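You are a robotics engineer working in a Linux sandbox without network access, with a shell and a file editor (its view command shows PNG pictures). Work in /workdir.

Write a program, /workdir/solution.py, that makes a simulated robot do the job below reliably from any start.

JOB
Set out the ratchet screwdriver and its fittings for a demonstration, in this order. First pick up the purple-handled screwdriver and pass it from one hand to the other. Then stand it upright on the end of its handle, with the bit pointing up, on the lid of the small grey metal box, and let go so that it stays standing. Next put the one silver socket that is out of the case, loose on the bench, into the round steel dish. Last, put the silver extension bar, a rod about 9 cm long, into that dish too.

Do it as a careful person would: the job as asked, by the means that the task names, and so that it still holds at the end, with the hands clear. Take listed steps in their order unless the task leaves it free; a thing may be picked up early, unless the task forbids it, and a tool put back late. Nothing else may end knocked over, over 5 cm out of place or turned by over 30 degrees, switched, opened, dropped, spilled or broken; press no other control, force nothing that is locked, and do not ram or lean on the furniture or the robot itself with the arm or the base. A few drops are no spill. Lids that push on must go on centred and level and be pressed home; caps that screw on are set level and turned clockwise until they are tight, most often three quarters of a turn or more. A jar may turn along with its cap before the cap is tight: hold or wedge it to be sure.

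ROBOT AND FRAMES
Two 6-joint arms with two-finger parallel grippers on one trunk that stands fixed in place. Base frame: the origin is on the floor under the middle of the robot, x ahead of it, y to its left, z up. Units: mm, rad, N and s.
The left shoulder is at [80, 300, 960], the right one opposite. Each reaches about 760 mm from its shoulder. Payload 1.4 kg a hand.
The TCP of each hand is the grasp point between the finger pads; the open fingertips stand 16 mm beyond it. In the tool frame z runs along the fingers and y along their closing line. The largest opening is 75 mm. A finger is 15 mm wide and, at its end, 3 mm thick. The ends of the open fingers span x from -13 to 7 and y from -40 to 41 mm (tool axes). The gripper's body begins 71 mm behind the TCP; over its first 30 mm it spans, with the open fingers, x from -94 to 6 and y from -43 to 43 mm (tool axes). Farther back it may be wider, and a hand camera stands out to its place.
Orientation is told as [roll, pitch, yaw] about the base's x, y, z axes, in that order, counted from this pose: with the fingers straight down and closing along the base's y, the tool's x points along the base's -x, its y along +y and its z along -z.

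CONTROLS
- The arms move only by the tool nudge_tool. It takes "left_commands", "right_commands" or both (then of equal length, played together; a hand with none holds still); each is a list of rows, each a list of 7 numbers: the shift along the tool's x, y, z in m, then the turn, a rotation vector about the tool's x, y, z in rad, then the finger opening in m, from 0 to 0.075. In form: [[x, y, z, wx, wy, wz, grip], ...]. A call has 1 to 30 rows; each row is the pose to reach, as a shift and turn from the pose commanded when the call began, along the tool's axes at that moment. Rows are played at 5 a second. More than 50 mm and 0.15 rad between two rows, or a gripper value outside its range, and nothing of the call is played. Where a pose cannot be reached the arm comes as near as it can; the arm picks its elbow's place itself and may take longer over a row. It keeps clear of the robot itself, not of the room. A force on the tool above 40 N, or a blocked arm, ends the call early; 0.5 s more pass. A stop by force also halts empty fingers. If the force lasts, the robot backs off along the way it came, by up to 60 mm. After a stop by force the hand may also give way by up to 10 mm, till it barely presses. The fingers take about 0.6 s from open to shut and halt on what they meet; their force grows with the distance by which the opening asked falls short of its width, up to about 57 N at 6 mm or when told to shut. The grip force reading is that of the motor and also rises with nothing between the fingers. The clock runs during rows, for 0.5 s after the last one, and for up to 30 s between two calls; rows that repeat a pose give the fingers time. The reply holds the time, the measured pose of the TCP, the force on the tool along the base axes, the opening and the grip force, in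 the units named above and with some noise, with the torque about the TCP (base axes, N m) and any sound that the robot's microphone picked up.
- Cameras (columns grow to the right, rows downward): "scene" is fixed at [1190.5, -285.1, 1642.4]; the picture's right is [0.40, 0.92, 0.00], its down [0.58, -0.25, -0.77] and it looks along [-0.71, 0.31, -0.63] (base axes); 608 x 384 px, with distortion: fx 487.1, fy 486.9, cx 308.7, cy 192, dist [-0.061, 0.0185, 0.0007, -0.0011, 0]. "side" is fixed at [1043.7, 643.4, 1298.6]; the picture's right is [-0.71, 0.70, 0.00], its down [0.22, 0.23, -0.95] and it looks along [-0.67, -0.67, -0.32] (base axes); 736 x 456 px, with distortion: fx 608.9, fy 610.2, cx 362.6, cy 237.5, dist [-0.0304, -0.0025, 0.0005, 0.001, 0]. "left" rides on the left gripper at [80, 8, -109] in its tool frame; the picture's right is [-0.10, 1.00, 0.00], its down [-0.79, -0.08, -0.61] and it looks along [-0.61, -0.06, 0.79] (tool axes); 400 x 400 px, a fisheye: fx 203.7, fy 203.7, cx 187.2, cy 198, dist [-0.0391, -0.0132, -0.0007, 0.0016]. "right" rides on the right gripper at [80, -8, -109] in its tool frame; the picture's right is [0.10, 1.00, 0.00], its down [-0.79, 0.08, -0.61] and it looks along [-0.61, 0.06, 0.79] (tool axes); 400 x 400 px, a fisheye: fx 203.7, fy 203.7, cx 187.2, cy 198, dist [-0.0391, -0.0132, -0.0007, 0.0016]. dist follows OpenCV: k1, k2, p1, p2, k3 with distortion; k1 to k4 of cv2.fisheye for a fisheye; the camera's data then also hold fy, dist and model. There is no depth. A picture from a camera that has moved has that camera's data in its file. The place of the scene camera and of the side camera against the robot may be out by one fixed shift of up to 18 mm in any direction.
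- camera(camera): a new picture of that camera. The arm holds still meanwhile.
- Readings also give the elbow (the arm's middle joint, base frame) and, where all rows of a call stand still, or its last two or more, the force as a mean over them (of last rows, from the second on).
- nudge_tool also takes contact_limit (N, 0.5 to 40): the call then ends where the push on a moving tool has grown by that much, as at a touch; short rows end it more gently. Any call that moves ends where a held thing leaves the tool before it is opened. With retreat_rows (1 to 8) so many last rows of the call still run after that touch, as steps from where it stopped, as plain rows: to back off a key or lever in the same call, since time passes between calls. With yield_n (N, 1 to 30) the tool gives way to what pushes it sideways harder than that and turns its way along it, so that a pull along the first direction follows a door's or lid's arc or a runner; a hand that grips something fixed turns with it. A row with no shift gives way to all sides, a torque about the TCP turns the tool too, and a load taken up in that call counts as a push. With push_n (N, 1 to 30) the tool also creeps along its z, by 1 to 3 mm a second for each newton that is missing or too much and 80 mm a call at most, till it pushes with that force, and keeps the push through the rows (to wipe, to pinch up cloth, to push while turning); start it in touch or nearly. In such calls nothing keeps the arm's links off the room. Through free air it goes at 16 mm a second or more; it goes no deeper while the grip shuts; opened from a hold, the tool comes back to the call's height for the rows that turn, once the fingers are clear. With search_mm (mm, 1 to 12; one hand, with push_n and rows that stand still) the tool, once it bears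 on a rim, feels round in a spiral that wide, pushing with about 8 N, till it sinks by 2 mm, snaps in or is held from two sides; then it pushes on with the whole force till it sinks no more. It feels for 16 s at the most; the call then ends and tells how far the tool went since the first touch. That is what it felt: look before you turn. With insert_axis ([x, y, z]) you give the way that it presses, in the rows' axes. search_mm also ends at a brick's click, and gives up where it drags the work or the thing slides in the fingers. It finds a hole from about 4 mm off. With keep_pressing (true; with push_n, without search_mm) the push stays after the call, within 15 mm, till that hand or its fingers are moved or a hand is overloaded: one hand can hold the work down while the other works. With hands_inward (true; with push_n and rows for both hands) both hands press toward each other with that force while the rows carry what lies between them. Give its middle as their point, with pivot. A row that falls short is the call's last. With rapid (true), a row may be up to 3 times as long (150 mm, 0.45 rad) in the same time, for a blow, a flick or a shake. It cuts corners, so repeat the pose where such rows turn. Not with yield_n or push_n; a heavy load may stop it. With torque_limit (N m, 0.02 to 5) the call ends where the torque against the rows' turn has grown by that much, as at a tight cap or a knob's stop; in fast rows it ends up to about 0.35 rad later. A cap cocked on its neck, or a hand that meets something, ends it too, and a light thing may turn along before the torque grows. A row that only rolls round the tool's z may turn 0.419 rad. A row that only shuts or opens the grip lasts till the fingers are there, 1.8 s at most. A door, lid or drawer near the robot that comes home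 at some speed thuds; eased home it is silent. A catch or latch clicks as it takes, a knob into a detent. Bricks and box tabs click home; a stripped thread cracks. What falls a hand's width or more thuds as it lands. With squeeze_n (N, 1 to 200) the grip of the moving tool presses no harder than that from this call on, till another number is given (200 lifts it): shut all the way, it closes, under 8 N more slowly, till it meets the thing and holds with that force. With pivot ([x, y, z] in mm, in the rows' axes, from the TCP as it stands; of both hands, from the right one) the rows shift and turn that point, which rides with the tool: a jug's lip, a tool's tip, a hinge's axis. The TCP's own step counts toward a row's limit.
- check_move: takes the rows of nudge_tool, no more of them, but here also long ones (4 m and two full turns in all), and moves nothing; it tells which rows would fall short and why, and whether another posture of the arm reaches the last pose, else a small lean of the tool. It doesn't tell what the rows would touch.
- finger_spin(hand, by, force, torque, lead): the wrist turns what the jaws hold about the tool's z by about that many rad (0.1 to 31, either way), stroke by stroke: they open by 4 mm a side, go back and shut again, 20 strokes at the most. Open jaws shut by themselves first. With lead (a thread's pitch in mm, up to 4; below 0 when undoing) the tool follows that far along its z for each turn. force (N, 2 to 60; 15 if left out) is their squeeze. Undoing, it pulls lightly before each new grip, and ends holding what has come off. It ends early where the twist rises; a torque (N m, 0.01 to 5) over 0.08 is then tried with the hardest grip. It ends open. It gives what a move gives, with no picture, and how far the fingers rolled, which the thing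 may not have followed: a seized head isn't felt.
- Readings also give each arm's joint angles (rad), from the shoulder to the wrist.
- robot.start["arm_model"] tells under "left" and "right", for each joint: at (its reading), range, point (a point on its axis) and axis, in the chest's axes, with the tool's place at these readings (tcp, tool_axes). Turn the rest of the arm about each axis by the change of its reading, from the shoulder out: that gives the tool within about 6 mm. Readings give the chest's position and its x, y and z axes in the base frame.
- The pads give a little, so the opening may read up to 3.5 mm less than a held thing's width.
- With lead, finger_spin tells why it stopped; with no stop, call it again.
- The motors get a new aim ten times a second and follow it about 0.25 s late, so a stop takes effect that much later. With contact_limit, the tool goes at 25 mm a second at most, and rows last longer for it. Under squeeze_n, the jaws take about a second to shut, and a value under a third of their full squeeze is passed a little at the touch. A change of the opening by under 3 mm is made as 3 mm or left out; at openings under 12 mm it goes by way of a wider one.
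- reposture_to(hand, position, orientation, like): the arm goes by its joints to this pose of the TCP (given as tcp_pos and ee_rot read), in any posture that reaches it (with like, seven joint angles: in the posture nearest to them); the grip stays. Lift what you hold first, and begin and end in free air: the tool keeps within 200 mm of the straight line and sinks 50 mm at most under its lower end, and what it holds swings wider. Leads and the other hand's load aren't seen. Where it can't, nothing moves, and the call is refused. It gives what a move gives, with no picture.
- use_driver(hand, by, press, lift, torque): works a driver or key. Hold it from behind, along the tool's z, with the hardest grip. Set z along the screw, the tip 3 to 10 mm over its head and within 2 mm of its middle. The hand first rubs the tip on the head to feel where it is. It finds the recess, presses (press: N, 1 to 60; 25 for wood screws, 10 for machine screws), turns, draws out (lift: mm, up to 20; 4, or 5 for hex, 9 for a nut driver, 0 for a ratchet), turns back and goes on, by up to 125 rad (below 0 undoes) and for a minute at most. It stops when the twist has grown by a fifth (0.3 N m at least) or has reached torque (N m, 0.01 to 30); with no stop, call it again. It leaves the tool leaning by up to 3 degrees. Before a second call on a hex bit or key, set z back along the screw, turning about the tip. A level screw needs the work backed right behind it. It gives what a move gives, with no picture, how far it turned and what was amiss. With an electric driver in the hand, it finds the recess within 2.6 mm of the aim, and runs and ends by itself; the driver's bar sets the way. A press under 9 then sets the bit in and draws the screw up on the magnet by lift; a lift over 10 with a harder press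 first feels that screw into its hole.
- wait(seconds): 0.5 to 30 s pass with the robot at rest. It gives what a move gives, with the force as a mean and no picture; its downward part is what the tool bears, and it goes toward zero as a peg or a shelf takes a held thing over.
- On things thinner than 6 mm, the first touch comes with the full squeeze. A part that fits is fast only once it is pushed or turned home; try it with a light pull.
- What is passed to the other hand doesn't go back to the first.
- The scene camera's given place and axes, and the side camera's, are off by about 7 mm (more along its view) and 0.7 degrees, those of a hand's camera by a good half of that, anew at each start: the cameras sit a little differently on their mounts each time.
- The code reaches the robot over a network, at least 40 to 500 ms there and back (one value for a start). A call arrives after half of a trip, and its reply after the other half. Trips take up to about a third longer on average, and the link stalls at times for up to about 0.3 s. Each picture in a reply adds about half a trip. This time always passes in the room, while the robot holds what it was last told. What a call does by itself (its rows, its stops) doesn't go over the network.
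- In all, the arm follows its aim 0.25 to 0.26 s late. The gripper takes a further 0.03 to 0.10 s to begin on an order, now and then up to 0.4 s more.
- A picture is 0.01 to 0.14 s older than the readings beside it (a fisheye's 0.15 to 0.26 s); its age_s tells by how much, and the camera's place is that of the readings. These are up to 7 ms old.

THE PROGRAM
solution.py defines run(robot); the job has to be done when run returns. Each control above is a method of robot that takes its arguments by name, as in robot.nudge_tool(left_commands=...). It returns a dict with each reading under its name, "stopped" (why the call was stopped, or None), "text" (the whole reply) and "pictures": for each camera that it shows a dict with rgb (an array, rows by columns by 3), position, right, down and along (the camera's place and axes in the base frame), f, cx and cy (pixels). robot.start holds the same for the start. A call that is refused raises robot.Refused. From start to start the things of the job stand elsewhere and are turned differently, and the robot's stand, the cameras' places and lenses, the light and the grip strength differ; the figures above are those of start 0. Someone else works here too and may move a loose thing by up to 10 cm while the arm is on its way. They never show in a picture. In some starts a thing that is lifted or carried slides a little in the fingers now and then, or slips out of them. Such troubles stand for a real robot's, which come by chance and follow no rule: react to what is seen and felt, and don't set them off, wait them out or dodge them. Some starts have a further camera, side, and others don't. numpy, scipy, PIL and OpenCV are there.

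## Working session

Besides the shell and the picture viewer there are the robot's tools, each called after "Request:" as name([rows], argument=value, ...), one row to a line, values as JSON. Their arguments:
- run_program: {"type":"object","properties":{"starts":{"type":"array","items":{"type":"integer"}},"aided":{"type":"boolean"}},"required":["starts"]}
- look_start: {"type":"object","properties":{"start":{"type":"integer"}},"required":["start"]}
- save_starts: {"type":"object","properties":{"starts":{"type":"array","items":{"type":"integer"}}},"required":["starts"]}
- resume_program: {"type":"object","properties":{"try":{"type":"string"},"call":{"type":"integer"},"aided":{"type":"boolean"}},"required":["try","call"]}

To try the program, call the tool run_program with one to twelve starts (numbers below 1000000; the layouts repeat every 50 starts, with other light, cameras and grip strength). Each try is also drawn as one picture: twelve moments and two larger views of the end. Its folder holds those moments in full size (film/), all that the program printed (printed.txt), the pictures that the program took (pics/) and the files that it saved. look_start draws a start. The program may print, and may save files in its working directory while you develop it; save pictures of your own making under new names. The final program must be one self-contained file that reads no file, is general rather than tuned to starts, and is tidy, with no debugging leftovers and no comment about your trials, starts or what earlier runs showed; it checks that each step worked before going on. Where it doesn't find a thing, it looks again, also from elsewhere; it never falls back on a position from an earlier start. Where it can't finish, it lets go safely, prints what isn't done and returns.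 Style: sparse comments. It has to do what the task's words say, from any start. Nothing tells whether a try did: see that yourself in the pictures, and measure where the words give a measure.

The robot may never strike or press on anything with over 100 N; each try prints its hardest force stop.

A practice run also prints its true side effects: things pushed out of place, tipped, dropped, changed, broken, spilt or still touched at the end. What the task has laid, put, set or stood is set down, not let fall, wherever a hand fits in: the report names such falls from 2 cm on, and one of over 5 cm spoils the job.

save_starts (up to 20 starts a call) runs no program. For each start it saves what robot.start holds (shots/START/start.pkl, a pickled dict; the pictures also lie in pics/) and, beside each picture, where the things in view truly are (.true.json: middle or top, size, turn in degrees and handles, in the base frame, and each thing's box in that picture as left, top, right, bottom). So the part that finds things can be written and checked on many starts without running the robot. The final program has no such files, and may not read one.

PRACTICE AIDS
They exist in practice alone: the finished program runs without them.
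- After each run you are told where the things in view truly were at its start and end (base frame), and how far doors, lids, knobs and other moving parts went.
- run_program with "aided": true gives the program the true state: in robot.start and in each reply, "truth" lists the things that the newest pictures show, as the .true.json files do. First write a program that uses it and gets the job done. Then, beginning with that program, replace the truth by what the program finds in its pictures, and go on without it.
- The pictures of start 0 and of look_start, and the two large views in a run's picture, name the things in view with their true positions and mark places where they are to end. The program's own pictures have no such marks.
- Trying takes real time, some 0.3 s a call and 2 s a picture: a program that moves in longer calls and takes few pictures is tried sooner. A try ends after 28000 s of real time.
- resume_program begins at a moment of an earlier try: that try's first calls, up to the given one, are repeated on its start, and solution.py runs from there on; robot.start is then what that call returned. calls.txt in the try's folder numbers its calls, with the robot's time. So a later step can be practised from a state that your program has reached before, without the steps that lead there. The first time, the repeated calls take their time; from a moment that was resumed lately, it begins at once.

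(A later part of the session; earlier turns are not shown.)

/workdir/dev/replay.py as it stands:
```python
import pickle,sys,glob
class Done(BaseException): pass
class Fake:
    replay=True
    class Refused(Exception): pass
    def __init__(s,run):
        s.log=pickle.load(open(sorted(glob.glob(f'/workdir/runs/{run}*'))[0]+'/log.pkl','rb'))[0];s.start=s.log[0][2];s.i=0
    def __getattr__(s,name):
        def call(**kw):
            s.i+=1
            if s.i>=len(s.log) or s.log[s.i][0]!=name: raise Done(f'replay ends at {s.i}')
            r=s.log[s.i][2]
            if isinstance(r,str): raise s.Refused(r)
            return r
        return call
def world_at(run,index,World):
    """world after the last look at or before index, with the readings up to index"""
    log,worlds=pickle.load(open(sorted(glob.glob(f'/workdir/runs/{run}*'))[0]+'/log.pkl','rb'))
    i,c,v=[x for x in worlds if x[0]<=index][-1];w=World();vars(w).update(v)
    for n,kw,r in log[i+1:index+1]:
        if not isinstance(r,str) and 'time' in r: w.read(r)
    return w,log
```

```bash
cd /workdir; cat src/60_rig.py src/70_job.py
```

```text
# ---------------------------------------------------------------- moving and looking

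WIDTHS = dict(driver=(25, 36), socket=(13.5, 27), bar=(5.5, 13.5))


class Rig:
    def __init__(self, robot):
        self.robot, self.world = robot, World()
        self.world.read(robot.start)
        self.fixed = [name for name in robot.start['pictures'] if name not in HANDS]
        self.aim = {hand: forward(hand, self.world.joints[hand]) for hand in HANDS}
        self.lag = {hand: np.zeros(6) for hand in HANDS}
        self.jaws, self.gape = dict.fromkeys(HANDS, WIDE), dict.fromkeys(HANDS, WIDE)
        self.upset = set()
        self.reply = robot.start

    def note(self, hand, reply):
        self.reply = reply
        self.world.read(reply)
        halted = reply['stopped'] or ('out of reach' in reply['text'] and 'out of reach')
        for arm in HANDS:
            if reply['stopped'] or (halted and arm == hand):
                self.aim[arm] = forward(arm, self.world.joints[arm])
                self.upset.add(arm)
            self.lag[arm] = np.clip(inverse(arm, self.aim[arm]) - self.world.joints[arm], -0.09, 0.09)
        for name, holder in list(self.world.holder.items()):
            if self.jaws[holder] == 0 and self.world.opening[holder] < WIDTHS[name][0] - 2:
                self.world.forget(name)
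                raise Trouble(f'the {name} has left the {holder} hand')
        if halted:
            raise Trouble(f'the {hand} arm was halted: {halted}')

    def play(self, hand, poses):
        poses = np.concatenate([poses, poses[-1:], poses[-1:]])
        for batch in np.array_split(poses, np.ceil(len(poses) / 30)):
            steps = inv(self.aim[hand]) @ batch
            rows = np.c_[steps[:, :3, 3] / 1000, Rotation.from_matrix(steps[:, :3, :3]).as_rotvec(),
                         np.full(len(batch), self.jaws[hand] / 1000)]
            reply = self.robot.nudge_tool(**{hand + '_commands': rows.tolist()})
            self.aim[hand] = batch[-1]
            self.note(hand, reply)

    def command(self, hand, angles):
        """The joint angles to ask for, so that the arm truly comes to rest at these."""
        asked = angles - self.world.offset(hand) + self.lag[hand]
        return np.clip(asked, LOWEST - [0.06, 0.06, 0.2, 0.06, 0.06, 0.08], HIGHEST + 0.06)

    def travel(self, hand, tool, near=None):
        """Go to a tool pose round whatever is in the way."""
        way = route(self.world, hand, inverse(hand, tool), self.world.opening[hand], near)
        stops = [inverse(hand, self.aim[hand])] + [self.command(hand, q) for q in way]
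        fine = forward(hand, np.vstack([np.linspace(a, b, 200) for a, b in zip(stops, stops[1:])]))
        steps = inv(fine[:-1]) @ fine[1:]
        effort = np.maximum(np.linalg.norm(steps[:, :3, 3], axis=1) / 30,
                            Rotation.from_matrix(steps[:, :3, :3]).magnitude() / 0.1).cumsum()
        share = np.linspace(0, 1, 3 + int(1.25 * effort[-1]))[1:]
        share -= 0.25 * np.sin(2 * np.pi * share) / (2 * np.pi)
        self.play(hand, fine[1:][np.searchsorted(effort, share * effort[-1]).clip(max=len(effort) - 1)])

    def slide(self, hand, tool, step=14, within=np.inf, tries=4):
        """Go straight to a tool pose, and correct until it is reached within so many mm."""
        for _ in range(tries):
            twist = twist_to(self.aim[hand], forward(hand, self.command(hand, inverse(hand, tool))))
            count = 1 + int(max(np.linalg.norm(twist[:3]) / step, np.linalg.norm(twist[3:]) / 0.07))
            self.play(hand, twisted(self.aim[hand], np.linspace(0, twist, count + 1)[1:]))
            if apart_by(self.world.tool(hand), tool) < within:
                return

    def clasp(self, hand, opening):
        self.jaws[hand], self.gape[hand] = opening, opening or self.gape[hand]
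        self.play(hand, self.aim[hand][None])

    def realign(self, hand):
        """Make the robot's commanded pose the known one again; the hand must be in free air."""
        T = self.aim[hand]
        self.upset.discard(hand)
        angles = Rotation.from_matrix(T[:3, :3] * [-1, 1, -1]).as_euler('xyz')
        try:
            reply = self.robot.reposture_to(hand=hand, position=T[:3, 3].tolist(), orientation=angles.tolist(),
                                            like=list(self.reply[hand + '_joint angles']))
        except self.robot.Refused:
            return
        self.note(hand, reply)

    def look(self, camera, names, search=(), picture=None):
        """Take a picture and tell which of these things it shows; those in search may be anywhere."""
        world = self.world
        view = View(camera, picture or self.robot.camera(camera=camera)['pictures'][camera])
        if not view.usable:
            return set()
        if camera in HANDS and world.opening[camera] > WIDE - 1:
            world.calibrate(view)
        return {name for name in OUTLINES if name in names and (name in search or name in world.things)
                and world.locate(view, name, name in search)}


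def apart_by(A, B):
    twist = twist_to(A, B)
    return max(np.linalg.norm(twist[:3]), 100 * np.linalg.norm(twist[3:]))


# ---------------------------------------------------------------- the job

PARK = {hand: facing([330, 330 * SIDE[hand], 1090], -0.35 * SIDE[hand], 0.6) for hand in HANDS}
SURVEY = [(470, 150), (620, 130), (470, 400), (650, 350), (480, -30), (400, 560)]


class Job(Rig):
    def __init__(self, robot):
        super().__init__(robot)
        self.use = None  # what the thing in hand is grasped for
        self.passed = False
        self.spots = None
        self.misses = dict.fromkeys(OUTLINES, 0)
        for camera, picture in robot.start['pictures'].items():
            self.look(camera, OUTLINES if camera in self.fixed else (), OUTLINES, picture)

    def begin(self):
        for hand in HANDS:
            tool = self.world.tool(hand)
            self.slide(hand, shifted(tool, [-8, 0, max(1015 - tool[2, 3], 0)]), 25)
        for hand in HANDS:
            self.park(hand)
        for hand in HANDS:
            self.look(hand, OUTLINES, OUTLINES)
        for name in OUTLINES:
            if name not in self.world.things:
                self.find(name)

    def park(self, hand):
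        if apart_by(self.world.tool(hand), PARK[hand]) > 25:
            self.travel(hand, PARK[hand])
        if hand in self.upset:
            self.realign(hand)

    def glance(self, name, cameras):
        return any([name in self.look(camera, {'box', 'dish', name}, {name}) for camera in cameras])

    def find(self, name):
        """Look for a thing from afar, then from one place over the bench after another."""
        if self.glance(name, self.fixed):
            return
        self.world.merit.pop(name, None)
        free = [hand for hand in HANDS if not self.world.held_by(hand)]
        for hand in free:
            self.park(hand)
        if self.glance(name, free + self.fixed):
            return
        for x, y in SURVEY:
            for hand in free:
                target = np.array([x, y * SIDE[hand], BENCH])
                tool, cost = plan_view(self.world, hand, target, bearing(hand, target), 260, 0.8)
                if cost < 100:
                    self.travel(hand, tool)
                    seen = name in self.look(hand, OUTLINES, {name})
                    self.park(hand)
                    if seen:
                        return
        if name not in self.world.things:
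            raise Trouble(f'the {name} is not to be found')

    def confirm(self, name, *groups):
        """Make sure that a thing is where it was, with one group of cameras after another till it is seen."""
        world = self.world
        before = world.thing(name)
        seen = any(any([name in self.look(camera, OUTLINES, {name}) for camera in group]) for group in groups)
        if not seen and self.misses[name] < 3:
            self.misses[name] += 1
            raise Trouble(f'the {name} is not seen where it was')
        after = world.thing(name)
        if np.linalg.norm(after[:3, 3] - before[:3, 3]) > 18 or abs(after[:3, 2] @ before[:3, 2]) < 0.96:
            raise Trouble(f'the {name} is seen to lie elsewhere')

    def feasible(self, plan, what):
        """The plan's choice; without one, the thing in hand is to be laid down and taken anew."""
        choice, cost = plan
        if cost >= 100:
            self.use = None
            raise Trouble(f'there is no room to {what}')
        return choice

    def pick(self, hand, name, use):
        world = self.world
        self.park(OTHER[hand])
        self.clasp(hand, OPENING[name])
        choice = self.feasible(plan_grasp(world, hand, name, use), f'take the {name}')
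        axis = world.thing(name)[:3, 2]

        def hold(height):
            T = world.thing(name)
            return backed(grasp(name, T, choice * [1, 1, 1, T[:3, 2] @ axis]), height)

        self.travel(hand, hold(60), name)
        self.confirm(name, [hand], self.fixed, [OTHER[hand]])
        self.slide(hand, hold(42), within=4)
        for height, within in ((26, 2.5), (9, 2)):
            self.slide(hand, hold(height), 10, within)
            self.confirm(name, [hand], self.fixed, [OTHER[hand]])
        self.slide(hand, hold(0), 6, 1.3, 3)
        self.seize(hand, name, use)
        self.slide(hand, backed(world.tool(hand), 60), within=8)
        self.feel(hand, name)

    def seize(self, hand, name, use):
        self.clasp(hand, 0)
        if not WIDTHS[name][0] < self.world.opening[hand] < WIDTHS[name][1]:
            self.clasp(hand, OPENING[name])
            raise Trouble(f'the {hand} hand has missed the {name}')
        self.world.grip(name, hand)
        self.use = use

    def feel(self, hand, name):
        """See how the thing sits in the fingers now."""
        self.world.loosen(name, 3, 5)
        return name in self.look(hand, OUTLINES)

    def release(self, hand, name, opening, rest):
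        self.world.put(name, rest, doubt(3, 3))
        self.clasp(hand, opening)

    def relay(self, hand, name, taker, use):
        """Lay the thing down where the taker can get at it."""
        world = self.world
        self.park(OTHER[hand])
        choice = self.feasible(plan_relay(world, hand, name, taker, use), f'lay the {name} down')
        self.travel(hand, backed(on_bench(world, name, choice)[0], 60))
        self.feel(hand, name)
        tool, rest = on_bench(world, name, choice)
        self.slide(hand, backed(tool, 20), within=3)
        self.slide(hand, tool, 5, 1.5, 3)
        self.release(hand, name, OPENING[name], rest)
        self.slide(hand, backed(world.tool(hand), 60))
        self.look(hand, OUTLINES, {name})

    def hand_over(self):
        world = self.world
        self.park(TAKER)
        self.clasp(TAKER, WIDE)
        offer = self.feasible(plan_offer(world), 'offer the screwdriver')
        self.travel(GIVER, offer)
        self.slide(GIVER, offer, within=4)
        self.feel(GIVER, 'driver')

        def hold(back):
            choice = self.feasible(plan_take(world), 'take over the screwdriver')
            return second_hold(world, world.tool(GIVER), choice) @ pose(-back * Z)

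        self.travel(TAKER, hold(80), 'driver')
        for back, step, within in ((40, 12, 2.5), (0, 12, 2.5), (0, 6, 1.5)):
            if 'driver' not in self.look(TAKER, OUTLINES) and back:
                raise Trouble('the second hand does not see the screwdriver')
            self.slide(TAKER, hold(back), step, within)
        self.seize(TAKER, 'driver', 'stand')
        self.clasp(GIVER, 46)
        self.passed = True
        self.slide(GIVER, world.tool(GIVER) @ pose(-80 * Z))
        self.clasp(GIVER, WIDE)
        self.slide(TAKER, shifted(world.tool(TAKER), 15 * Z), within=6)
        self.feel(TAKER, 'driver')

    def stand(self):
        world = self.world
        self.park(GIVER)
        self.find('box')
        spot, yaw = self.feasible(plan_stand(world, self.spots), 'stand the screwdriver')

        def upright(height):
            return plumb(world, lid_point(world, spot) + height * Z, yaw)

        self.travel(TAKER, upright(45), 'box')
        self.slide(TAKER, upright(35), within=4)
        self.feel(TAKER, 'driver')
        for angle, height in ((1.0, 20), (2.1, 10), (1.57, 4)):
            tool, cost = plan_view(world, GIVER, lid_point(world, spot) + 90 * Z, yaw + angle, 240, 0.3)
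            if cost < 100:
                self.travel(GIVER, tool)
            self.confirm('box', [GIVER], self.fixed, [TAKER])
            self.slide(TAKER, upright(height), 6, 1.2)
        world.loosen('driver', 2, 3)
        if not any('driver' in self.look(hand, OUTLINES) for hand in (GIVER, TAKER)):
            raise Trouble('the screwdriver is not seen over the box')
        self.slide(TAKER, upright(3), 3, 0.8)
        self.slide(TAKER, upright(-1), 1.5)
        for _ in range(3):
            self.slide(TAKER, plumb(world, world.thing('driver')[:3, 3], yaw), 2, 0.7, 3)
            self.look(GIVER, OUTLINES)
            T = world.thing('driver')
            if np.hypot(*T[:2, 2]) < np.radians(1.5) and T[2, 3] < LID + 4:
                break
            self.slide(TAKER, upright(0), 2)
        else:
            raise Trouble('the screwdriver does not come to stand upright')
        self.release(TAKER, 'driver', WIDE, pose([*T[:2, 3], LID], aligning(T[:3, 2], Z) @ T[:3, :3]))
        self.slide(TAKER, withdrawn(world.tool(TAKER)), 8)
        if not self.glance('driver', HANDS) and not self.glance('driver', self.fixed):
            world.forget('driver')

    def standing(self):
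        world = self.world
        if 'driver' in world.holder or 'driver' not in world.things:
            return False
        T = world.thing('driver')
        return T[2, 2] > 0.98 and distance('box', world.thing('box'), T[:3, 3] - 15 * Z) < 0

    def set_driver(self):
        world = self.world
        self.spots = self.spots or plan_spots(world)
        for _ in range(10):
            hand, use = (TAKER, 'stand') if self.passed else (GIVER, 'offer')
            if 'driver' not in world.holder:
                self.find('driver')
                if self.standing():
                    return
                if plan_grasp(alone(world, hand), hand, 'driver', use)[1] >= 100:
                    costs = {h: plan_grasp(alone(world, h), h, 'driver', None)[1] + 60 * (h != hand) for h in HANDS}
                    hand, use = min(costs, key=costs.get), None
                self.pick(hand, 'driver', use)
            elif self.use == 'offer':
                self.hand_over()
            elif self.use == 'stand':
                self.stand()
                if self.standing():
                    return
            else:
                self.relay(world.holder['driver'], 'driver', hand, use)
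        raise Trouble('the screwdriver cannot be taken the right way')

    def deliver(self, hand, name):
        world = self.world
        self.park(OTHER[hand])
        self.find('dish')
        choice = self.feasible(plan_release(world, hand, name), 'reach the dish')
        self.travel(hand, backed(over_dish(world, name, choice)[0], 50), 'dish')
        world.loosen(name, 3, 5)
        self.confirm('dish', [*self.fixed, OTHER[hand], hand])
        choice = self.feasible(plan_release(world, hand, name), 'reach the dish')
        self.slide(hand, backed(over_dish(world, name, choice)[0], 20), 10, 3)
        self.look(hand, OUTLINES)
        self.slide(hand, over_dish(world, name, choice)[0], 5, 1.5, 3)
        rest = world.thing(name)
        self.release(hand, name, world.opening[hand] + 14, rest)
        self.slide(hand, backed(world.tool(hand), 55), 10)
        if name in self.look(hand, OUTLINES, {name}) and not self.stowed(name):
            self.park(hand)
            if name not in self.look(hand, OUTLINES):
                world.put(name, rest, doubt(3, 3))

    def stowed(self, name):
        world = self.world
        if name in world.holder or name not in world.things:
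            return False
        return np.linalg.norm(world.thing(name)[:2, 3] - world.thing('dish')[:2, 3]) < 66

    def stow(self, name):
        world = self.world
        for _ in range(8):
            hand = world.holder.get(name)
            if self.stowed(name):
                return
            if hand and self.use == 'dish':
                self.deliver(hand, name)
            elif hand:
                self.relay(hand, name, OTHER[hand], None)
            else:
                self.find(name)
                cost, hand, direct = plan_stow(world, name)
                if not hand:
                    world.forget(name)
                    raise Trouble(f'neither hand can get at the {name}')
                self.pick(hand, name, 'dish' if direct else None)
        raise Trouble(f'the {name} does not get into the dish')

    def clear(self):
        """Draw the empty hands back from whatever they are at, and park them."""
        world = self.world
        for hand in HANDS:
            tool = world.tool(hand)
            if world.held_by(hand) or apart_by(tool, PARK[hand]) < 25:
                continue
            self.clasp(hand, self.gape[hand])
            ways = [backed(tool, 55), withdrawn(tool), tool @ pose(-70 * Z)]
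            paths = [twisted(tool, np.linspace(0, twist_to(tool, way), 4)[1:, None]) for way in ways]
            costs = [sum(strain(world, hand, [T], world.opening[hand])[0] for T in path) for path in paths]
            if min(costs) < 1000:
                self.slide(hand, ways[np.argmin(costs)])
        for hand in HANDS:
            if not world.held_by(hand):
                self.park(hand)

    def finish(self):
        """Check with the hands clear that the screwdriver still stands."""
        self.clear()
        if not self.glance('driver', [*HANDS, *self.fixed]):
            self.world.forget('driver')
        if not self.standing():
            self.set_driver()
            self.clear()

    def abandon(self):
        for name, hand in list(self.world.holder.items()):
            self.relay(hand, name, hand, None)
        self.clear()

    def persist(self, step, *arguments):
        """Try a step until it works, and tell whether it did."""
        for attempt in range(8):
            try:
                if attempt:
                    self.clear()
                step(*arguments)
                return True
            except (Trouble, self.robot.Refused) as trouble:
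                print(f'Trouble: {trouble}.')
        return False


def run(robot):
    job = Job(robot)
    steps = [('finding the things', job.begin),
             ('passing the screwdriver and standing it on the box', job.set_driver),
             ('putting the socket in the dish', job.stow, 'socket'),
             ('putting the extension bar in the dish', job.stow, 'bar'),
             ('leaving the screwdriver standing with the hands clear', job.finish)]
    while steps and job.persist(*steps[0][1:]):
        steps.pop(0)
    if steps:
        job.persist(job.abandon)
        print('Not done: ' + '; '.join(step[0] for step in steps) + '.')
    else:
        print('Done.')
```

```bash
cd /workdir; cat dev/debug.py dev/build.sh dev/est.py dev/tr.py dev/show.py; ls dev runs
```

```text
# ================= dev-only logging =================
import pickle, time, traceback
np.set_printoptions(precision=1, suppress=True, linewidth=200)
_NAMES={'box':'die-cast box','dish':'steel parts dish','socket':'thirteen millimetre socket','bar':'extension bar','driver':'ratchet screwdriver'}
def _truepose(name,T):
    n=_NAMES[name]
    if n not in T: return None
    t=T[n];c=np.array(t['centre'])
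    if name=='box': return pose([*c[:2],900],about(Z,np.radians(t['yaw'])))
    if name=='dish': return pose([*c[:2],900])
    if name=='socket': return pose([*c[:2],np.mean(t['foot_top_z'])])
    if name=='bar': return pose(c)
    if 'cross-head bit' in T: d=unit(np.array(T['cross-head bit']['centre'])-c)
    elif 'ratchet collar' in T: d=unit(np.array(T['ratchet collar']['axis']))
    else: return None
    return pose(c-53.5*d,aligning(Z,d))
class _Spy:
    def __init__(s,robot):
        s.r=robot;s.start=robot.start;s.Refused=robot.Refused;s.log=[('start',{},dict(robot.start))];s.truth={t['name']:t for t in robot.start.get('truth',[])};s.t=0
    def __getattr__(s,name):
        def call(**kw):
            try: r=getattr(s.r,name)(**kw)
            except s.Refused as e:
                print('   REFUSED',name,e);s.log.append((name,kw,str(e)));raise
            s.log.append((name,kw,dict(r)));s.t=r.get('time',s.t)
            if name=='camera': s.truth={t['name']:t for t in r.get('truth',[])}
            extra=[l for l in r['text'].split('\n') if l and not l.startswith(('time','left_','right_','chest','left joints','right joints','taken'))]
            if extra or r['stopped']: print('   TEXT',r['stopped'],extra)
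            return r
        return call
_depth=[0]
def _trace(cls,name):
    f=getattr(cls,name)
    def g(self,*a,**k):
        print(' '*_depth[0]+f'[{len(self.robot.log)-1} t{self.robot.t:.0f}] {name}',*[x for x in a if isinstance(x,str)])
        _depth[0]+=1
        try: return f(self,*a,**k)
        finally: _depth[0]-=1
    setattr(cls,name,g)
for _n,_f in list(vars(Job).items()):
    if callable(_f) and _n not in('__init__','persist','confirm','feel','park','glance','feasible','standing','stowed'): _trace(Job,_n)
def _wrapmove(name):
    f=getattr(Rig,name)
    def g(self,hand,tool,*a,**k):
        n=len(self.robot.log);r=f(self,hand,tool,*a,**k);e=twist_to(tool,self.world.tool(hand))
        print(' '*_depth[0]+f'. {name} {hand} x{len(self.robot.log)-n} to',tool[:3,3].round(),'err',e[:3],np.degrees(e[3:]),'lag',np.degrees(self.lag[hand]),'w',self.world.opening[hand],'F',np.array(self.reply[hand+'_wrist_force']).round());return r
    setattr(Rig,name,g)
_wrapmove('travel');_wrapmove('slide')
_clasp=Rig.clasp
def _g(self,hand,opening):
    _clasp(self,hand,opening);print(' '*_depth[0]+f'. clasp {hand} {opening:.0f} -> {self.world.opening[hand]}')
Rig.clasp=_g
_locate=World.locate;_seen={}
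def _loc(self,view,name,search):
    m=_locate(self,view,name,search);_seen[name]=m;return m
World.locate=_loc
_look=Rig.look
def _g(self,camera,names,*a,**k):
    _seen.clear();t0=time.process_time();r=_look(self,camera,names,*a,**k);line=' '*_depth[0]+f'o {len(self.robot.log)-1} {camera}'
    for n,m in _seen.items():
        line+=f' | {n} {m:.2f}'
        if n in self.world.things:
            T=self.world.thing(n);U=_truepose(n,self.robot.truth)
            if U is None: line+=' @'+str(T[:3,3].round())
            else: line+=' '+str(T[:3,3]-U[:3,3])
            if n=='driver' and T[2,2]>.9: line+=' tilt'+str(np.degrees(T[:2,2]))+(' true'+str(np.degrees(U[:2,2]))+' z%.1f'%U[2,3] if U is not None else '')
    print(line,'%.1fs'%(time.process_time()-t0));self.robot.worlds.append((len(self.robot.log)-1,camera,copy.deepcopy(vars(self.world))));return r
Rig.look=_g
def _wrapplan(name):
    f=globals()[name]
    def g(*a,**k):
        _depth[0]+=100
        try: r=f(*a,**k)
        finally: _depth[0]-=100
        if _depth[0]<100:
            with np.printoptions(precision=2): print(' '*_depth[0]+f'* {name}',*[(x[:3,3] if isinstance(x,np.ndarray) and x.shape==(4,4) else round(x,1) if isinstance(x,float) else x) for x in r])
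        return r
    globals()[name]=g
for _n in [n for n in globals() if n.startswith('plan_')]: _wrapplan(_n)
_ops=[];_main=[None];_in=[0]
def _wrapop(name):
    f=getattr(World,name)
    def g(self,*a):
        if _main[0] is None: _main[0]=self
        if self is _main[0] and not _in[0]: _ops.append((name,len(_spy[0].log)-1,[x.name if isinstance(x,View) else None if isinstance(x,dict) else x for x in a]))
        _in[0]+=1
        try: return f(self,*a)
        finally: _in[0]-=1
    setattr(World,name,g)
for _n in('read','calibrate','locate','grip','loosen','put','forget'): _wrapop(_n)
_spy=[None]
_run=run
def run(robot):
    spy=_Spy(robot);spy.worlds=[];_spy[0]=spy;_main[0]=None;_ops.clear()
    import io,contextlib,sys
    buf=io.StringIO();real=sys.stdout
    try:
        with contextlib.redirect_stdout(buf):
            try: _run(spy)
            except Exception: print('CRASH',traceback.format_exc())
    finally:
        text=buf.getvalue();open('trace.txt','w').write(text)
        print('\n'.join(l for l in text.split('\n') if l.startswith(('Trouble','Not done','CRASH')) or 'REFUSED' in l)[:700]);print('calls',len(spy.log),'t',spy.t)
        if type(robot).__name__!='Fake': pickle.dump((spy.log,spy.worlds),open('log.pkl','wb'));pickle.dump(_ops,open('ops.pkl','wb'))
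#!/bin/bash
cd /workdir
if [ "$1" = final ]; then cat src/*.py > solution.py; else cat src/*.py dev/debug.py > solution.py; fi
python3 -c "import ast;ast.parse(open('/workdir/solution.py').read())" && wc -l solution.py
# usage: est.py NAME RUN.. -> replay World ops with the current source, print matches and errors for NAME
exec(open('dev/lib.py').read())
import pickle
def replay(run,hook=None):
    d=sorted(glob.glob(f'/workdir/runs/{run}*'))[0];log=pickle.load(open(d+'/log.pkl','rb'))[0];ops=pickle.load(open(d+'/ops.pkl','rb'))
    w=World();view=None;vi=None;out=[]
    for op,i,a in ops:
        r=log[i][2]
        if op=='read': w.read(r)
        elif op in('calibrate','locate'):
            if vi!=(i,a[0]): view=View(a[0],r['pictures'][a[0]]);vi=(i,a[0])
            if op=='calibrate': w.calibrate(view)
            elif a[1] in w.things or a[2]:
                truth={t['name']:t for t in r.get('truth',[])};U=truepose(a[1],truth)
                if hook: hook(w,view,a[1],U,i)
                m=w.locate(view,a[1],a[2]);T=w.thing(a[1]) if a[1] in w.things else None
                share=view.trace(OUTLINES[a[1]],T)[4] if T is not None else 0
                out.append(dict(i=i,cam=a[0],name=a[1],m=m,share=share,T=T,U=U,held=w.holder.get(a[1]),search=a[2]))
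        elif op in('put','forget') or a[0] in w.things: getattr(w,op)(*a)
    return out
if __name__=='__main__':
    name=sys.argv[1]
    for run in sys.argv[2:]:
        print(run)
        for o in replay(run):
            if o['name']==name and o['share']>.2:
                s=f"{o['i']:4d} {o['cam']:5s} {o['held'] or '-':5s} m {o['m']:.2f} sh {o['share']:.2f}"
                if o['U'] is not None:
                    s+=f" e {(o['T'][:3,3]-o['U'][:3,3]).round(1)}"
                    if name=='driver': s+=f" ax {np.degrees(o['T'][:3,2]-o['U'][:3,2]).round(1)}"
                print(s)
# usage: tr.py RUN from to [names]  compact trace between call indices
import sys,re,glob
run=sys.argv[1];a,b=int(sys.argv[2]),int(sys.argv[3]);keep=sys.argv[4].split(',') if len(sys.argv)>4 else None
i=0
for l in open(sorted(glob.glob(f'/workdir/runs/{run}*'))[0]+'/trace.txt'):
    l=l.rstrip();m=re.match(r'\s*(?:o |\[)(\d+)',l)
    if m: i=int(m.group(1))
    if not a<=i<=b or "['stops so far: " in l: continue
    l=re.sub(r' lag \[[^]]*\]','',l)
    if l.lstrip().startswith('o '):
        parts=re.sub(r' [\d.]+s$','',l).split(' | ')
        l=' | '.join([parts[0]]+[p for p in parts[1:] if (p.split()[0] in keep if keep else p.split()[1]!='0.00')])
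    l=re.sub(r'(?<=\S) +',' ',l).replace('[ ','[').replace(' ]',']').replace('. ',' ').replace('.]',']')
    print(l[:230])
# usage: show.py RUN idx[,idx..] [k]  -> overlay of estimate (green) on logged pictures
exec(open('dev/lib.py').read())
import replay,pickle
run=sys.argv[1];idx=list(map(int,sys.argv[2].split(',')));k=float(sys.argv[3]) if len(sys.argv)>3 else 1.5
log,worlds=pickle.load(open(sorted(glob.glob(f'/workdir/runs/{run}*'))[0]+'/log.pkl','rb'));ims=[]
for i in idx:
    j,c,v=[x for x in worlds if x[0]==i][-1];w=World();vars(w).update(v)
    view=View(c,log[i][2]['pictures'][c]);im=None
    for n in w.things:
        w.screen(view,n,w.thing(n));im=draw(view,OUTLINES[n],w.thing(n),im,k)
    if c in HANDS and w.opening[c]>74:
        view.cover([]);im=draw(view,fingers_outline,w.tool(c),im,k,(0,0,255))
    cv2.putText(im,f'{i} {c}',(5,18),0,.6,(0,255,255),1)
    H=int(400*k);im=cv2.resize(im,(H,int(im.shape[0]*H/im.shape[1])),interpolation=cv2.INTER_AREA) if c not in HANDS else im
    ims.append(np.vstack([im,np.zeros((H-im.shape[0],H,3),np.uint8)]))
sheet(ims,min(len(ims),int(sys.argv[4]) if len(sys.argv)>4 else 2),'/tmp/show.png')
dev:
build.sh
camerr.py
camu.py
cmp.py
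debug.py
e1.py
e2.py
e3.py
e4.py
errs.py
errs2.py
est.py
exp_common.py
fing.py
fing2.py
kin0.py
lib.py
logs.py
mont.py
pts.py
reach.py
replay.py
shape.py
show.py
t_cand.py
t_false.py
t_gal.py
t_plan.py
t_reg.py
t_seq.py
t_static.py
tr.py
zoom.py

runs:
003_start0
004_start4
005_start4
006_start0
006_start15
006_start27
006_start9
007_start4
008_start4
009_start4
010_start0
010_start15
010_start25
010_start4
011_start1
011_start15
011_start25
012_start15
012_start2
012_start3
013_start3
013_start5
013_start6
013_start7
013_start8
013_start9
```

```bash
cd /workdir; grep -n "^ *\[" runs/013_start3/trace.txt | head -60; ls runs/013_start3 runs/013_start3/film
```

```text
5:[0 t0] begin
12:[6 t15] set_driver
14: [6 t15] find driver
18: [8 t15] pick right driver offer
29:  [20 t41] seize right driver offer
33: [24 t46] hand_over
50:  [42 t80] seize left driver stand
57: [49 t90] stand
59:  [50 t95] find box
83:  [77 t142] release left driver
88:[81 t147] stow socket
89: [81 t147] find socket
93: [83 t147] pick left socket dish
105:  [96 t179] seize left socket dish
109: [100 t184] deliver left socket
110:  [100 t184] find dish
123:  [113 t211] release left socket
127:[116 t215] stow bar
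128: [116 t215] find bar
132: [118 t215] pick right bar
144:  [132 t244] seize right bar
148: [136 t249] relay right bar left
154:  [144 t265] release right bar
158: [147 t269] find bar
162: [149 t269] pick left bar dish
172:[157 t293] clear
176:[161 t309] stow bar
177: [161 t309] find bar
181: [163 t309] pick left bar dish
194:  [176 t335] seize left bar dish
198: [180 t340] deliver left bar
199:  [180 t340] find dish
212:  [195 t368] release left bar
216:[198 t372] finish
217: [198 t372] clear
runs/013_start3:
calls.txt
film
film.png
log.pkl
ops.pkl
pics
printed.txt
solution.py
trace.txt

runs/013_start3/film:
00_0s.png
01_29s.png
02_56s.png
03_80s.png
04_103s.png
05_133s.png
06_168s.png
07_199s.png
08_242s.png
09_305s.png
10_341s.png
11_385s.png
```

```bash
cd /workdir; grep -n "^ *\[" runs/013_start8/trace.txt | head -60; cat dev/lib.py dev/replay.py dev/t_plan.py
```

```text
5:[0 t0] begin
12:[6 t15] set_driver
14: [6 t15] find driver
18: [8 t15] pick right driver offer
29:  [19 t50] seize right driver offer
33: [23 t56] hand_over
50:  [37 t87] seize left driver stand
57: [44 t98] stand
59:  [45 t103] find box
83:  [67 t145] release left driver
88:[71 t150] stow socket
89: [71 t150] find socket
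93: [73 t150] pick left socket dish
111:  [96 t196] seize left socket dish
115: [100 t202] deliver left socket
116:  [100 t202] find dish
129:  [114 t233] release left socket
133:[117 t237] stow bar
134: [117 t237] find bar
138: [119 t237] pick right bar dish
150:  [134 t271] seize right bar dish
154: [138 t277] deliver right bar
155:  [138 t277] find dish
168:  [150 t297] release right bar
172:[153 t301] finish
173: [153 t301] clear
import glob,sys
sys.path.insert(0,'/workdir/dev')
for _f in sorted(glob.glob('/workdir/src/*.py')): exec(compile(open(_f).read(),_f,'exec'))
np.set_printoptions(precision=2,suppress=True,linewidth=170)
def draw(view,outline,T,im=None,k=2,col=(0,255,0)):
    if im is None: im=cv2.resize(view.lens['rgb'][:,:,::-1],None,fx=k,fy=k,interpolation=cv2.INTER_CUBIC)
    for u in view.trace(outline,T)[0]: cv2.circle(im,tuple(((u+.5)*k-.5).round().astype(int)),1 if k>3 else 0,col,-1)
    return im
def sheet(ims,cols,path):
    ims=list(ims)
    while len(ims)%cols: ims.append(np.zeros_like(ims[0]))
    cv2.imwrite(path,np.vstack([np.hstack(ims[i:i+cols]) for i in range(0,len(ims),cols)]))
def truepose(name,T):
    n={'box':'die-cast box','dish':'steel parts dish','socket':'thirteen millimetre socket','bar':'extension bar','driver':'ratchet screwdriver'}[name]
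    if n not in T: return None
    t=T[n];c=np.array(t['centre'])
    if name=='box': return pose([*c[:2],900],about(Z,np.radians(t['yaw'])))
    if name=='dish': return pose([*c[:2],900])
    if name=='socket': return pose([*c[:2],np.mean(t['foot_top_z'])])
    if name=='bar': return lying(*c,np.radians(t['yaw']+90),np.radians(90-t['tilt']))
    if 'cross-head bit' in T: d=unit(np.array(T['cross-head bit']['centre'])-c)
    elif 'ratchet collar' in T: d=unit(np.array(T['ratchet collar']['axis']))
    else: return None
    return pose(c-53.5*d,aligning(Z,d))


def shot(s):
    import pickle,json
    d=pickle.load(open(f'/workdir/shots/{s}/start.pkl','rb'));T={}
    for f in glob.glob(f'/workdir/shots/{s}/pics/*.true.json'):
        for t in json.load(open(f))['things']: T[t['name']]=t
    return d,T
import pickle,sys,glob
class Done(BaseException): pass
class Fake:
    replay=True
    class Refused(Exception): pass
    def __init__(s,run):
        s.log=pickle.load(open(sorted(glob.glob(f'/workdir/runs/{run}*'))[0]+'/log.pkl','rb'))[0];s.start=s.log[0][2];s.i=0
    def __getattr__(s,name):
        def call(**kw):
            s.i+=1
            if s.i>=len(s.log) or s.log[s.i][0]!=name: raise Done(f'replay ends at {s.i}')
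            r=s.log[s.i][2]
            if isinstance(r,str): raise s.Refused(r)
            return r
        return call
def world_at(run,index,World):
    """world after the last look at or before index, with the readings up to index"""
    log,worlds=pickle.load(open(sorted(glob.glob(f'/workdir/runs/{run}*'))[0]+'/log.pkl','rb'))
    i,c,v=[x for x in worlds if x[0]<=index][-1];w=World();vars(w).update(v)
    for n,kw,r in log[i+1:index+1]:
        if not isinstance(r,str) and 'time' in r: w.read(r)
    return w,log
exec(open('dev/lib.py').read())
import time
for s in map(int,sys.argv[1:]):
    d,T=shot(s);w=World();w.read(d);t0=time.time()
    for n in OUTLINES: w.put(n,truepose(n,T),doubt(1,1))
    for h in HANDS: w.joints[h]=inverse(h,PARK[h])
    c,v=plan_grasp(w,'right','driver','offer');line=f'{s} box {w.thing("box")[:2,3]} drv {v:.0f}'
    spot=(0,0)
    u=holding(w,'right','driver',grasp('driver',w.thing('driver'),c));O,v=plan_offer(u,'right');u.joints['right']=inverse('right',O)
    c,v2=plan_take(u,'left');line+=f' offer {u.thing("driver")[:3,3].round()} {u.thing("driver")[:3,2]} {O[:3,2]} {v:.0f} take {c} {v2:.0f}'
    H=second_hold(u,'right',O,c);line+=f' room {spare(u,"left",inverse("left",H)[None],30)[0,-1]:.0f}';u=holding(u,'left','driver',H);u.joints['right']=w.joints['right']
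    c,v=plan_stand(u,'left',spot);line+=f' stand {c} {v:.0f}'
    foot=lid_point(w,spot);u.joints['left']=inverse('left',plumb(u,foot,c[0]));line+=f' {spare(u,"left",u.joints["left"][None],75,"box",12)[0].round()}'
    for b in(1.,2.1):
        V,v=plan_view(u,'right',foot+90*Z,c[0]+b,240,.3);line+=f' view {np.degrees(np.arctan2(V[1,2],V[0,2])-c[0]):.0f} {v:.0f}'
    print(line,flush=True)
```

```bash
cd /workdir; python3 dev/tr.py 013_start3 100 200 socket,bar,dish
```

```text
  o 100 left | dish 0.67 [4.1 -1.5 0.1] | bar 0.59 [1.3 -3.4 -0.6] | socket 0.85 [0.3 -3.5 1.2]
 [100 t184] deliver left socket
  [100 t184] find dish
   o 101 scene | dish 0.81 [4.1 -1.6 0.1]
   o 102 side | dish 0.80 [3.9 -1.6 0.1]
  * plan_release [-0.4 1.16 -0.56 -50.39 6.21 22.82] 29.8
   travel left x2 to [721 73 1006] err [0.4 3.6 18.6] [-0.2 -1.8 0.3] w 16.3 F [-12 4 -3]
  o 105 scene | dish 0.79 [3.9 -1.6 0.1] | bar 0.76 [0.8 -3.3 -0.6] | socket 0.00 [1.1 -2.8 0.3]
  o 106 side | dish 0.76 [3.5 -1.3 0.2] | bar 0.61 [0.9 -2.9 -0.7] | socket 0.00 [1 -2.6 0.3]
  o 107 right | dish 0.76 [3.6 -0.9 0.1] | bar 0.80 [1.1 -2.6 -0.7] | socket 0.00 [1.1 -2.2 0.3]
  o 108 left | dish 0.74 [3 -0.6 0.2] | bar 0.00 [0.8 -2.4 -0.7] | socket 0.00 [3.1 -0.2 0.8]
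  * plan_release [-0.52 1.16 0.49 -41.09 24.6 22.89] 28.6
   slide left x1 to [740 87 977] err [0.1 -0.1 2.6] [-0.9 -0 0.3] w 16.3 F [2 -1 2]
  o 110 left | dish 0.00 [2.8 -0.5 0.2] | bar 0.72 [0.6 -2.3 -0.7] | socket 0.00 [0.2 -5.9 -1.4]
   slide left x3 to [746 83 957] err [0.4 -0.4 0.5] [0 -0 0.1] w 16.3 F [4 -0 0]
  [113 t211] release left socket
    clasp left 30 -> 30.4
   slide left x1 to [728 92 1012] err [1.1 -1.4 -6.6] [0 0.2 0.2] w 30.4 F [8 -3 1]
  o 116 left | dish 0.75 [2.3 -0.9 0.2] | bar 0.71 [0.6 -2.3 -0.7] | socket 0.00 [-10.9 -3.3 25.2]
[116 t215] stow bar
 [116 t215] find bar
  o 117 scene | dish 0.82 [2.4 -1 0.2] | bar 0.72 [0.4 -2.3 -0.8]
  o 118 side | dish 0.77 [2.3 -0.9 0.2] | bar 0.61 [0.5 -2.2 -0.8]
 * plan_stow 62.1 right False
 [118 t215] pick right bar
   travel left x1 to [330 330 1090] err [-0.6 1.6 5.4] [0.6 -0.9 0.3] w 30.4 F [1 -0 1]
   clasp right 32 -> 31.9
  * plan_grasp [23.97 0 0.78 0.65] 0.1
   travel right x1 to [577 -122 978] err [-7.3 -1.1 2.3] [-0.1 0.6 0.8] w 31.9 F [-6 -3 -2]
  o 122 right | dish 0.78 [2.3 -0.8 0.2] | bar 0.72 [0.7 -2.2 -0.8] | socket 0.00 [-10.9 -3.3 25.2]
   slide right x1 to [582 -122 960] err [0.2 2.3 1.1] [-0 -0.1 -0.1] w 31.9 F [-5 -2 0]
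   slide right x2 to [586 -121 944] err [1.4 0.4 -0.5] [-0 -0.4 -0.1] w 31.9 F [-0 -0 1]
  o 126 right | dish 0.53 [2.4 -0.7 0.2] | bar 0.70 [0.9 -2.2 -0.8] | socket 0.00 [-10.9 -3.3 25.2]
   slide right x2 to [591 -121 927] err [0.6 0 -1.3] [0.2 0 0.1] w 31.9 F [-1 1 2]
  o 129 right | dish 0.00 [2.5 -0.7 0.2] | bar 0.71 [0.9 -2.1 -0.8] | socket 0.00 [-10.9 -3.3 25.2]
   slide right x3 to [594 -121 918] err [1.8 0.4 0.8] [0.2 -0.4 -0] w 31.9 F [-1 1 2]
  [132 t244] seize right bar
    clasp right 0 -> 10.3
   slide right x2 to [579 -123 979] err [-0.5 0.3 0.8] [-0.1 0.5 0.1] w 10.3 F [-0 -1 -2]
  o 136 right | dish 0.76 [2.4 -0.7 0.2] | bar 0.00 [-0.1 -2.9 0.9] | socket 0.00 [-10.9 -3.3 25.2]
 [136 t249] relay right bar left
  * plan_relay [568.46 -115.07 -0.68] 3.5
   travel right x1 to [533 -86 980] err [0.4 -0.1 15.4] [1.7 -1.8 0] w 10.3 F [-5 -5 -3]
  o 138 right | dish 0.79 [2.3 -1.5 0.3] | bar 0.82 [-4 -3.3 4.6] | socket 0.43 [-10.5 -1.7 22.2]
   slide right x3 to [543 -95 939] err [0.6 -1.1 -2.2] [-0.4 0.2 0] w 10.3 F [4 4 0]
   slide right x3 to [547 -98 919] err [1.1 -0 3.4] [0.3 -0.7 0.4] w 10.3 F [4 4 3]
  [144 t265] release right bar
    clasp right 32 -> 32.3
   slide right x1 to [535 -87 982] err [-0 -4.3 4.3] [0.6 -0 -0.2] w 32.3 F [-5 -4 -2]
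  o 147 right | dish 0.78 [1.6 -1.4 0.3] | bar 0.64 [0.6 -7.6 0.1] | socket 0.00 [-10.7 -1.5 22.2]
 [147 t269] find bar
  o 148 scene | dish 0.83 [1.6 -1.9 0.3] | bar 0.60 [-0.1 -6.4 1.3]
  o 149 side | dish 0.81 [1.6 -1.9 0.3] | bar 0.67 [-2.7 2.2 -0.2]
 * plan_stow 50.2 left True
 [149 t269] pick left bar dish
   travel right x1 to [330 -330 1090] err [1.9 -0.1 -2.5] [0.1 1.4 -0.6] w 32.3 F [1 1 2]
   clasp left 32 -> 30.4
  * plan_grasp [23.99 0 0.78 -0.5] 0.1
   travel left x2 to [529 -78 978] err [-2.3 0.4 6.6] [-0.5 -0.1 0.1] w 30.4 F [-4 4 -1]
  o 154 left | dish 0.71 [1.5 -1.9 0.3] | bar 0.69 [5.3 -8.6 -0.4] | socket 0.00 [-10.6 -1.8 22.1]
   slide left x1 to [544 -91 961] err [0.4 0.1 -1.1] [0 -0.3 0.1] w 30.4 F [-5 4 -1]
   slide left x1 to [547 -94 945] err [0.6 -0.1 -0.4] [0.3 0.5 -0.2] w 30.4 F [-1 0 0]
  o 157 left | dish 0.64 [1.4 -1.9 0.4] | bar 0.61 [3.4 -4.9 -0.3] | socket 0.00 [-10.6 -1.7 22.1]
Trouble: the bar is seen to lie elsewhere.
[157 t293] clear
  clasp left 32 -> 30.4
  slide left x1 to [511 -64 995] err [1.2 1 -12.6] [0.5 0.6 -0] w 30.4 F [1 -1 -0]
  travel left x2 to [330 330 1090] err [-4.6 -1.4 3.5] [0.4 -1 -0.2] w 30.4 F [-1 -0 2]
[161 t309] stow bar
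 [161 t309] find bar
  o 162 scene | dish 0.83 [1.7 -2.1 0.3] | bar 0.70 [1.2 -4.8 -0]
  o 163 side | dish 0.80 [1.7 -2.1 0.3] | bar 0.59 [2 -3.3 -0.1]
 * plan_stow 48.8 left True
 [163 t309] pick left bar dish
   clasp left 32 -> 30.4
  * plan_grasp [24.11 0 0.78 0.27] 0.0
   travel left x2 to [487 -21 979] err [-2.3 -2.2 2.8] [-0.4 -0.5 -0.4] w 30.4 F [-2 1 1]
  o 167 left | dish 0.71 [1.7 -2.1 0.4] | bar 0.51 [1.9 -3.3 -0.2] | socket 0.00 [-10.5 -2 22.2]
   slide left x1 to [491 -24 961] err [1.2 1.9 -1] [0.1 0.2 0.4] w 30.4 F [-3 2 1]
   slide left x1 to [494 -27 945] err [1.1 1.3 1.2] [0.2 0.2 0.3] w 30.4 F [-1 -0 2]
  o 170 left | dish 0.62 [1.8 -2.2 0.3] | bar 0.73 [1.7 -4 -0.3] | socket 0.00 [-10.5 -2 22.2]
   slide left x1 to [498 -31 928] err [0.7 1.2 -1.3] [0.1 -0.1 -0.1] w 30.4 F [0 1 2]
  o 172 left | dish 0.53 [1.9 -2.2 0.3] | bar 0.00 [1.8 -3.9 -0.3] | socket 0.00 [-10.5 -2 22.2]
  o 173 scene | dish 0.82 [1.9 -2.2 0.3] | bar 0.68 [1.7 -4 -0.3] | socket 0.00 [-10.5 -2 22.2]
  o 174 side | dish 0.80 [1.9 -2.1 0.3] | bar 0.61 [1.6 -3.5 -0.3] | socket 0.00 [-10.5 -2 22.2]
   slide left x2 to [499 -33 919] err [0.1 0 -1] [-0.2 0.1 0] w 30.4 F [1 -1 2]
  [176 t335] seize left bar dish
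    clasp left 0 -> 10.3
   slide left x2 to [487 -22 978] err [-0.9 0.2 1.5] [0.2 0.2 0.1] w 10.3 F [2 -1 -1]
  o 180 left | dish 0.00 [1.9 -2.1 0.3] | bar 0.00 [0.5 -4.4 1.1] | socket 0.00 [-10.5 -2 22.2]
 [180 t340] deliver left bar
  [180 t340] find dish
   o 181 scene | dish 0.83 [2.1 -2.1 0.3]
   o 182 side | dish 0.80 [2 -2.1 0.4]
  * plan_release [-0.51 1.25 -0.66 -18.83 -14.26 32.63] 50.3
   travel left x2 to [724 58 1013] err [0.1 3.1 20] [-0.4 -2 0.4] w 10.3 F [-9 3 -1]
  o 185 scene | dish 0.81 [2 -2.1 0.4] | bar 0.81 [1.1 -5 6.1] | socket 0.00 [-10.5 -2 22.2]
  o 186 side | dish 0.76 [1.9 -2.1 0.4] | bar 0.74 [1.6 -2.3 2.2] | socket 0.00 [-10.5 -2 22.2]
  o 187 right | dish 0.00 [2.1 -1.9 0.4] | bar 0.00 [1.8 -2.1 2.2] | socket 0.00 [-10.5 -1.9 22.3]
  o 188 left | dish 0.77 [1.9 -1.9 0.4] | bar 0.00 [1.7 -2.1 2.3] | socket 0.00 [-10.5 -1.8 22.2]
  * plan_release [-0.45 1.21 -0.46 -14 23.06 37.72] 58.9
   slide left x3 to [740 89 990] err [0.5 0.2 0.2] [0.2 0.1 -0] w 10.3 F [-6 1 -1]
  o 192 left | dish 0.60 [1.7 -1.7 0.4] | bar 0.00 [1.9 -1.3 2.3] | socket 0.00 [-10.6 -1.7 22.2]
   slide left x3 to [747 86 970] err [0.4 0.6 -13.6] [0.3 0.7 0.2] w 10.3 F [7 -2 -1]
  [195 t368] release left bar
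    clasp left 24 -> 24.3
   slide left x1 to [730 94 1020] err [1.8 -1 -1.1] [-0 -0.4 0.2] w 24.3 F [8 -2 -0]
  o 198 left | dish 0.75 [1.5 -1.6 0.4] | bar 0.00 [4.1 -2 17] | socket 0.00 [-8.6 -6.6 22.2]
[198 t372] finish
 [198 t372] clear
   clasp left 24 -> 24.3
   slide left x1 to [689 112 1070] err [-1.1 1.1 -0.8] [0 0.5 0.2] w 24.3 F [6 -2 1]
   travel left x1 to [330 330 1090] err [0 0.8 4.7] [0.2 -1 -0] w 24.3 F [2 0 3]
```

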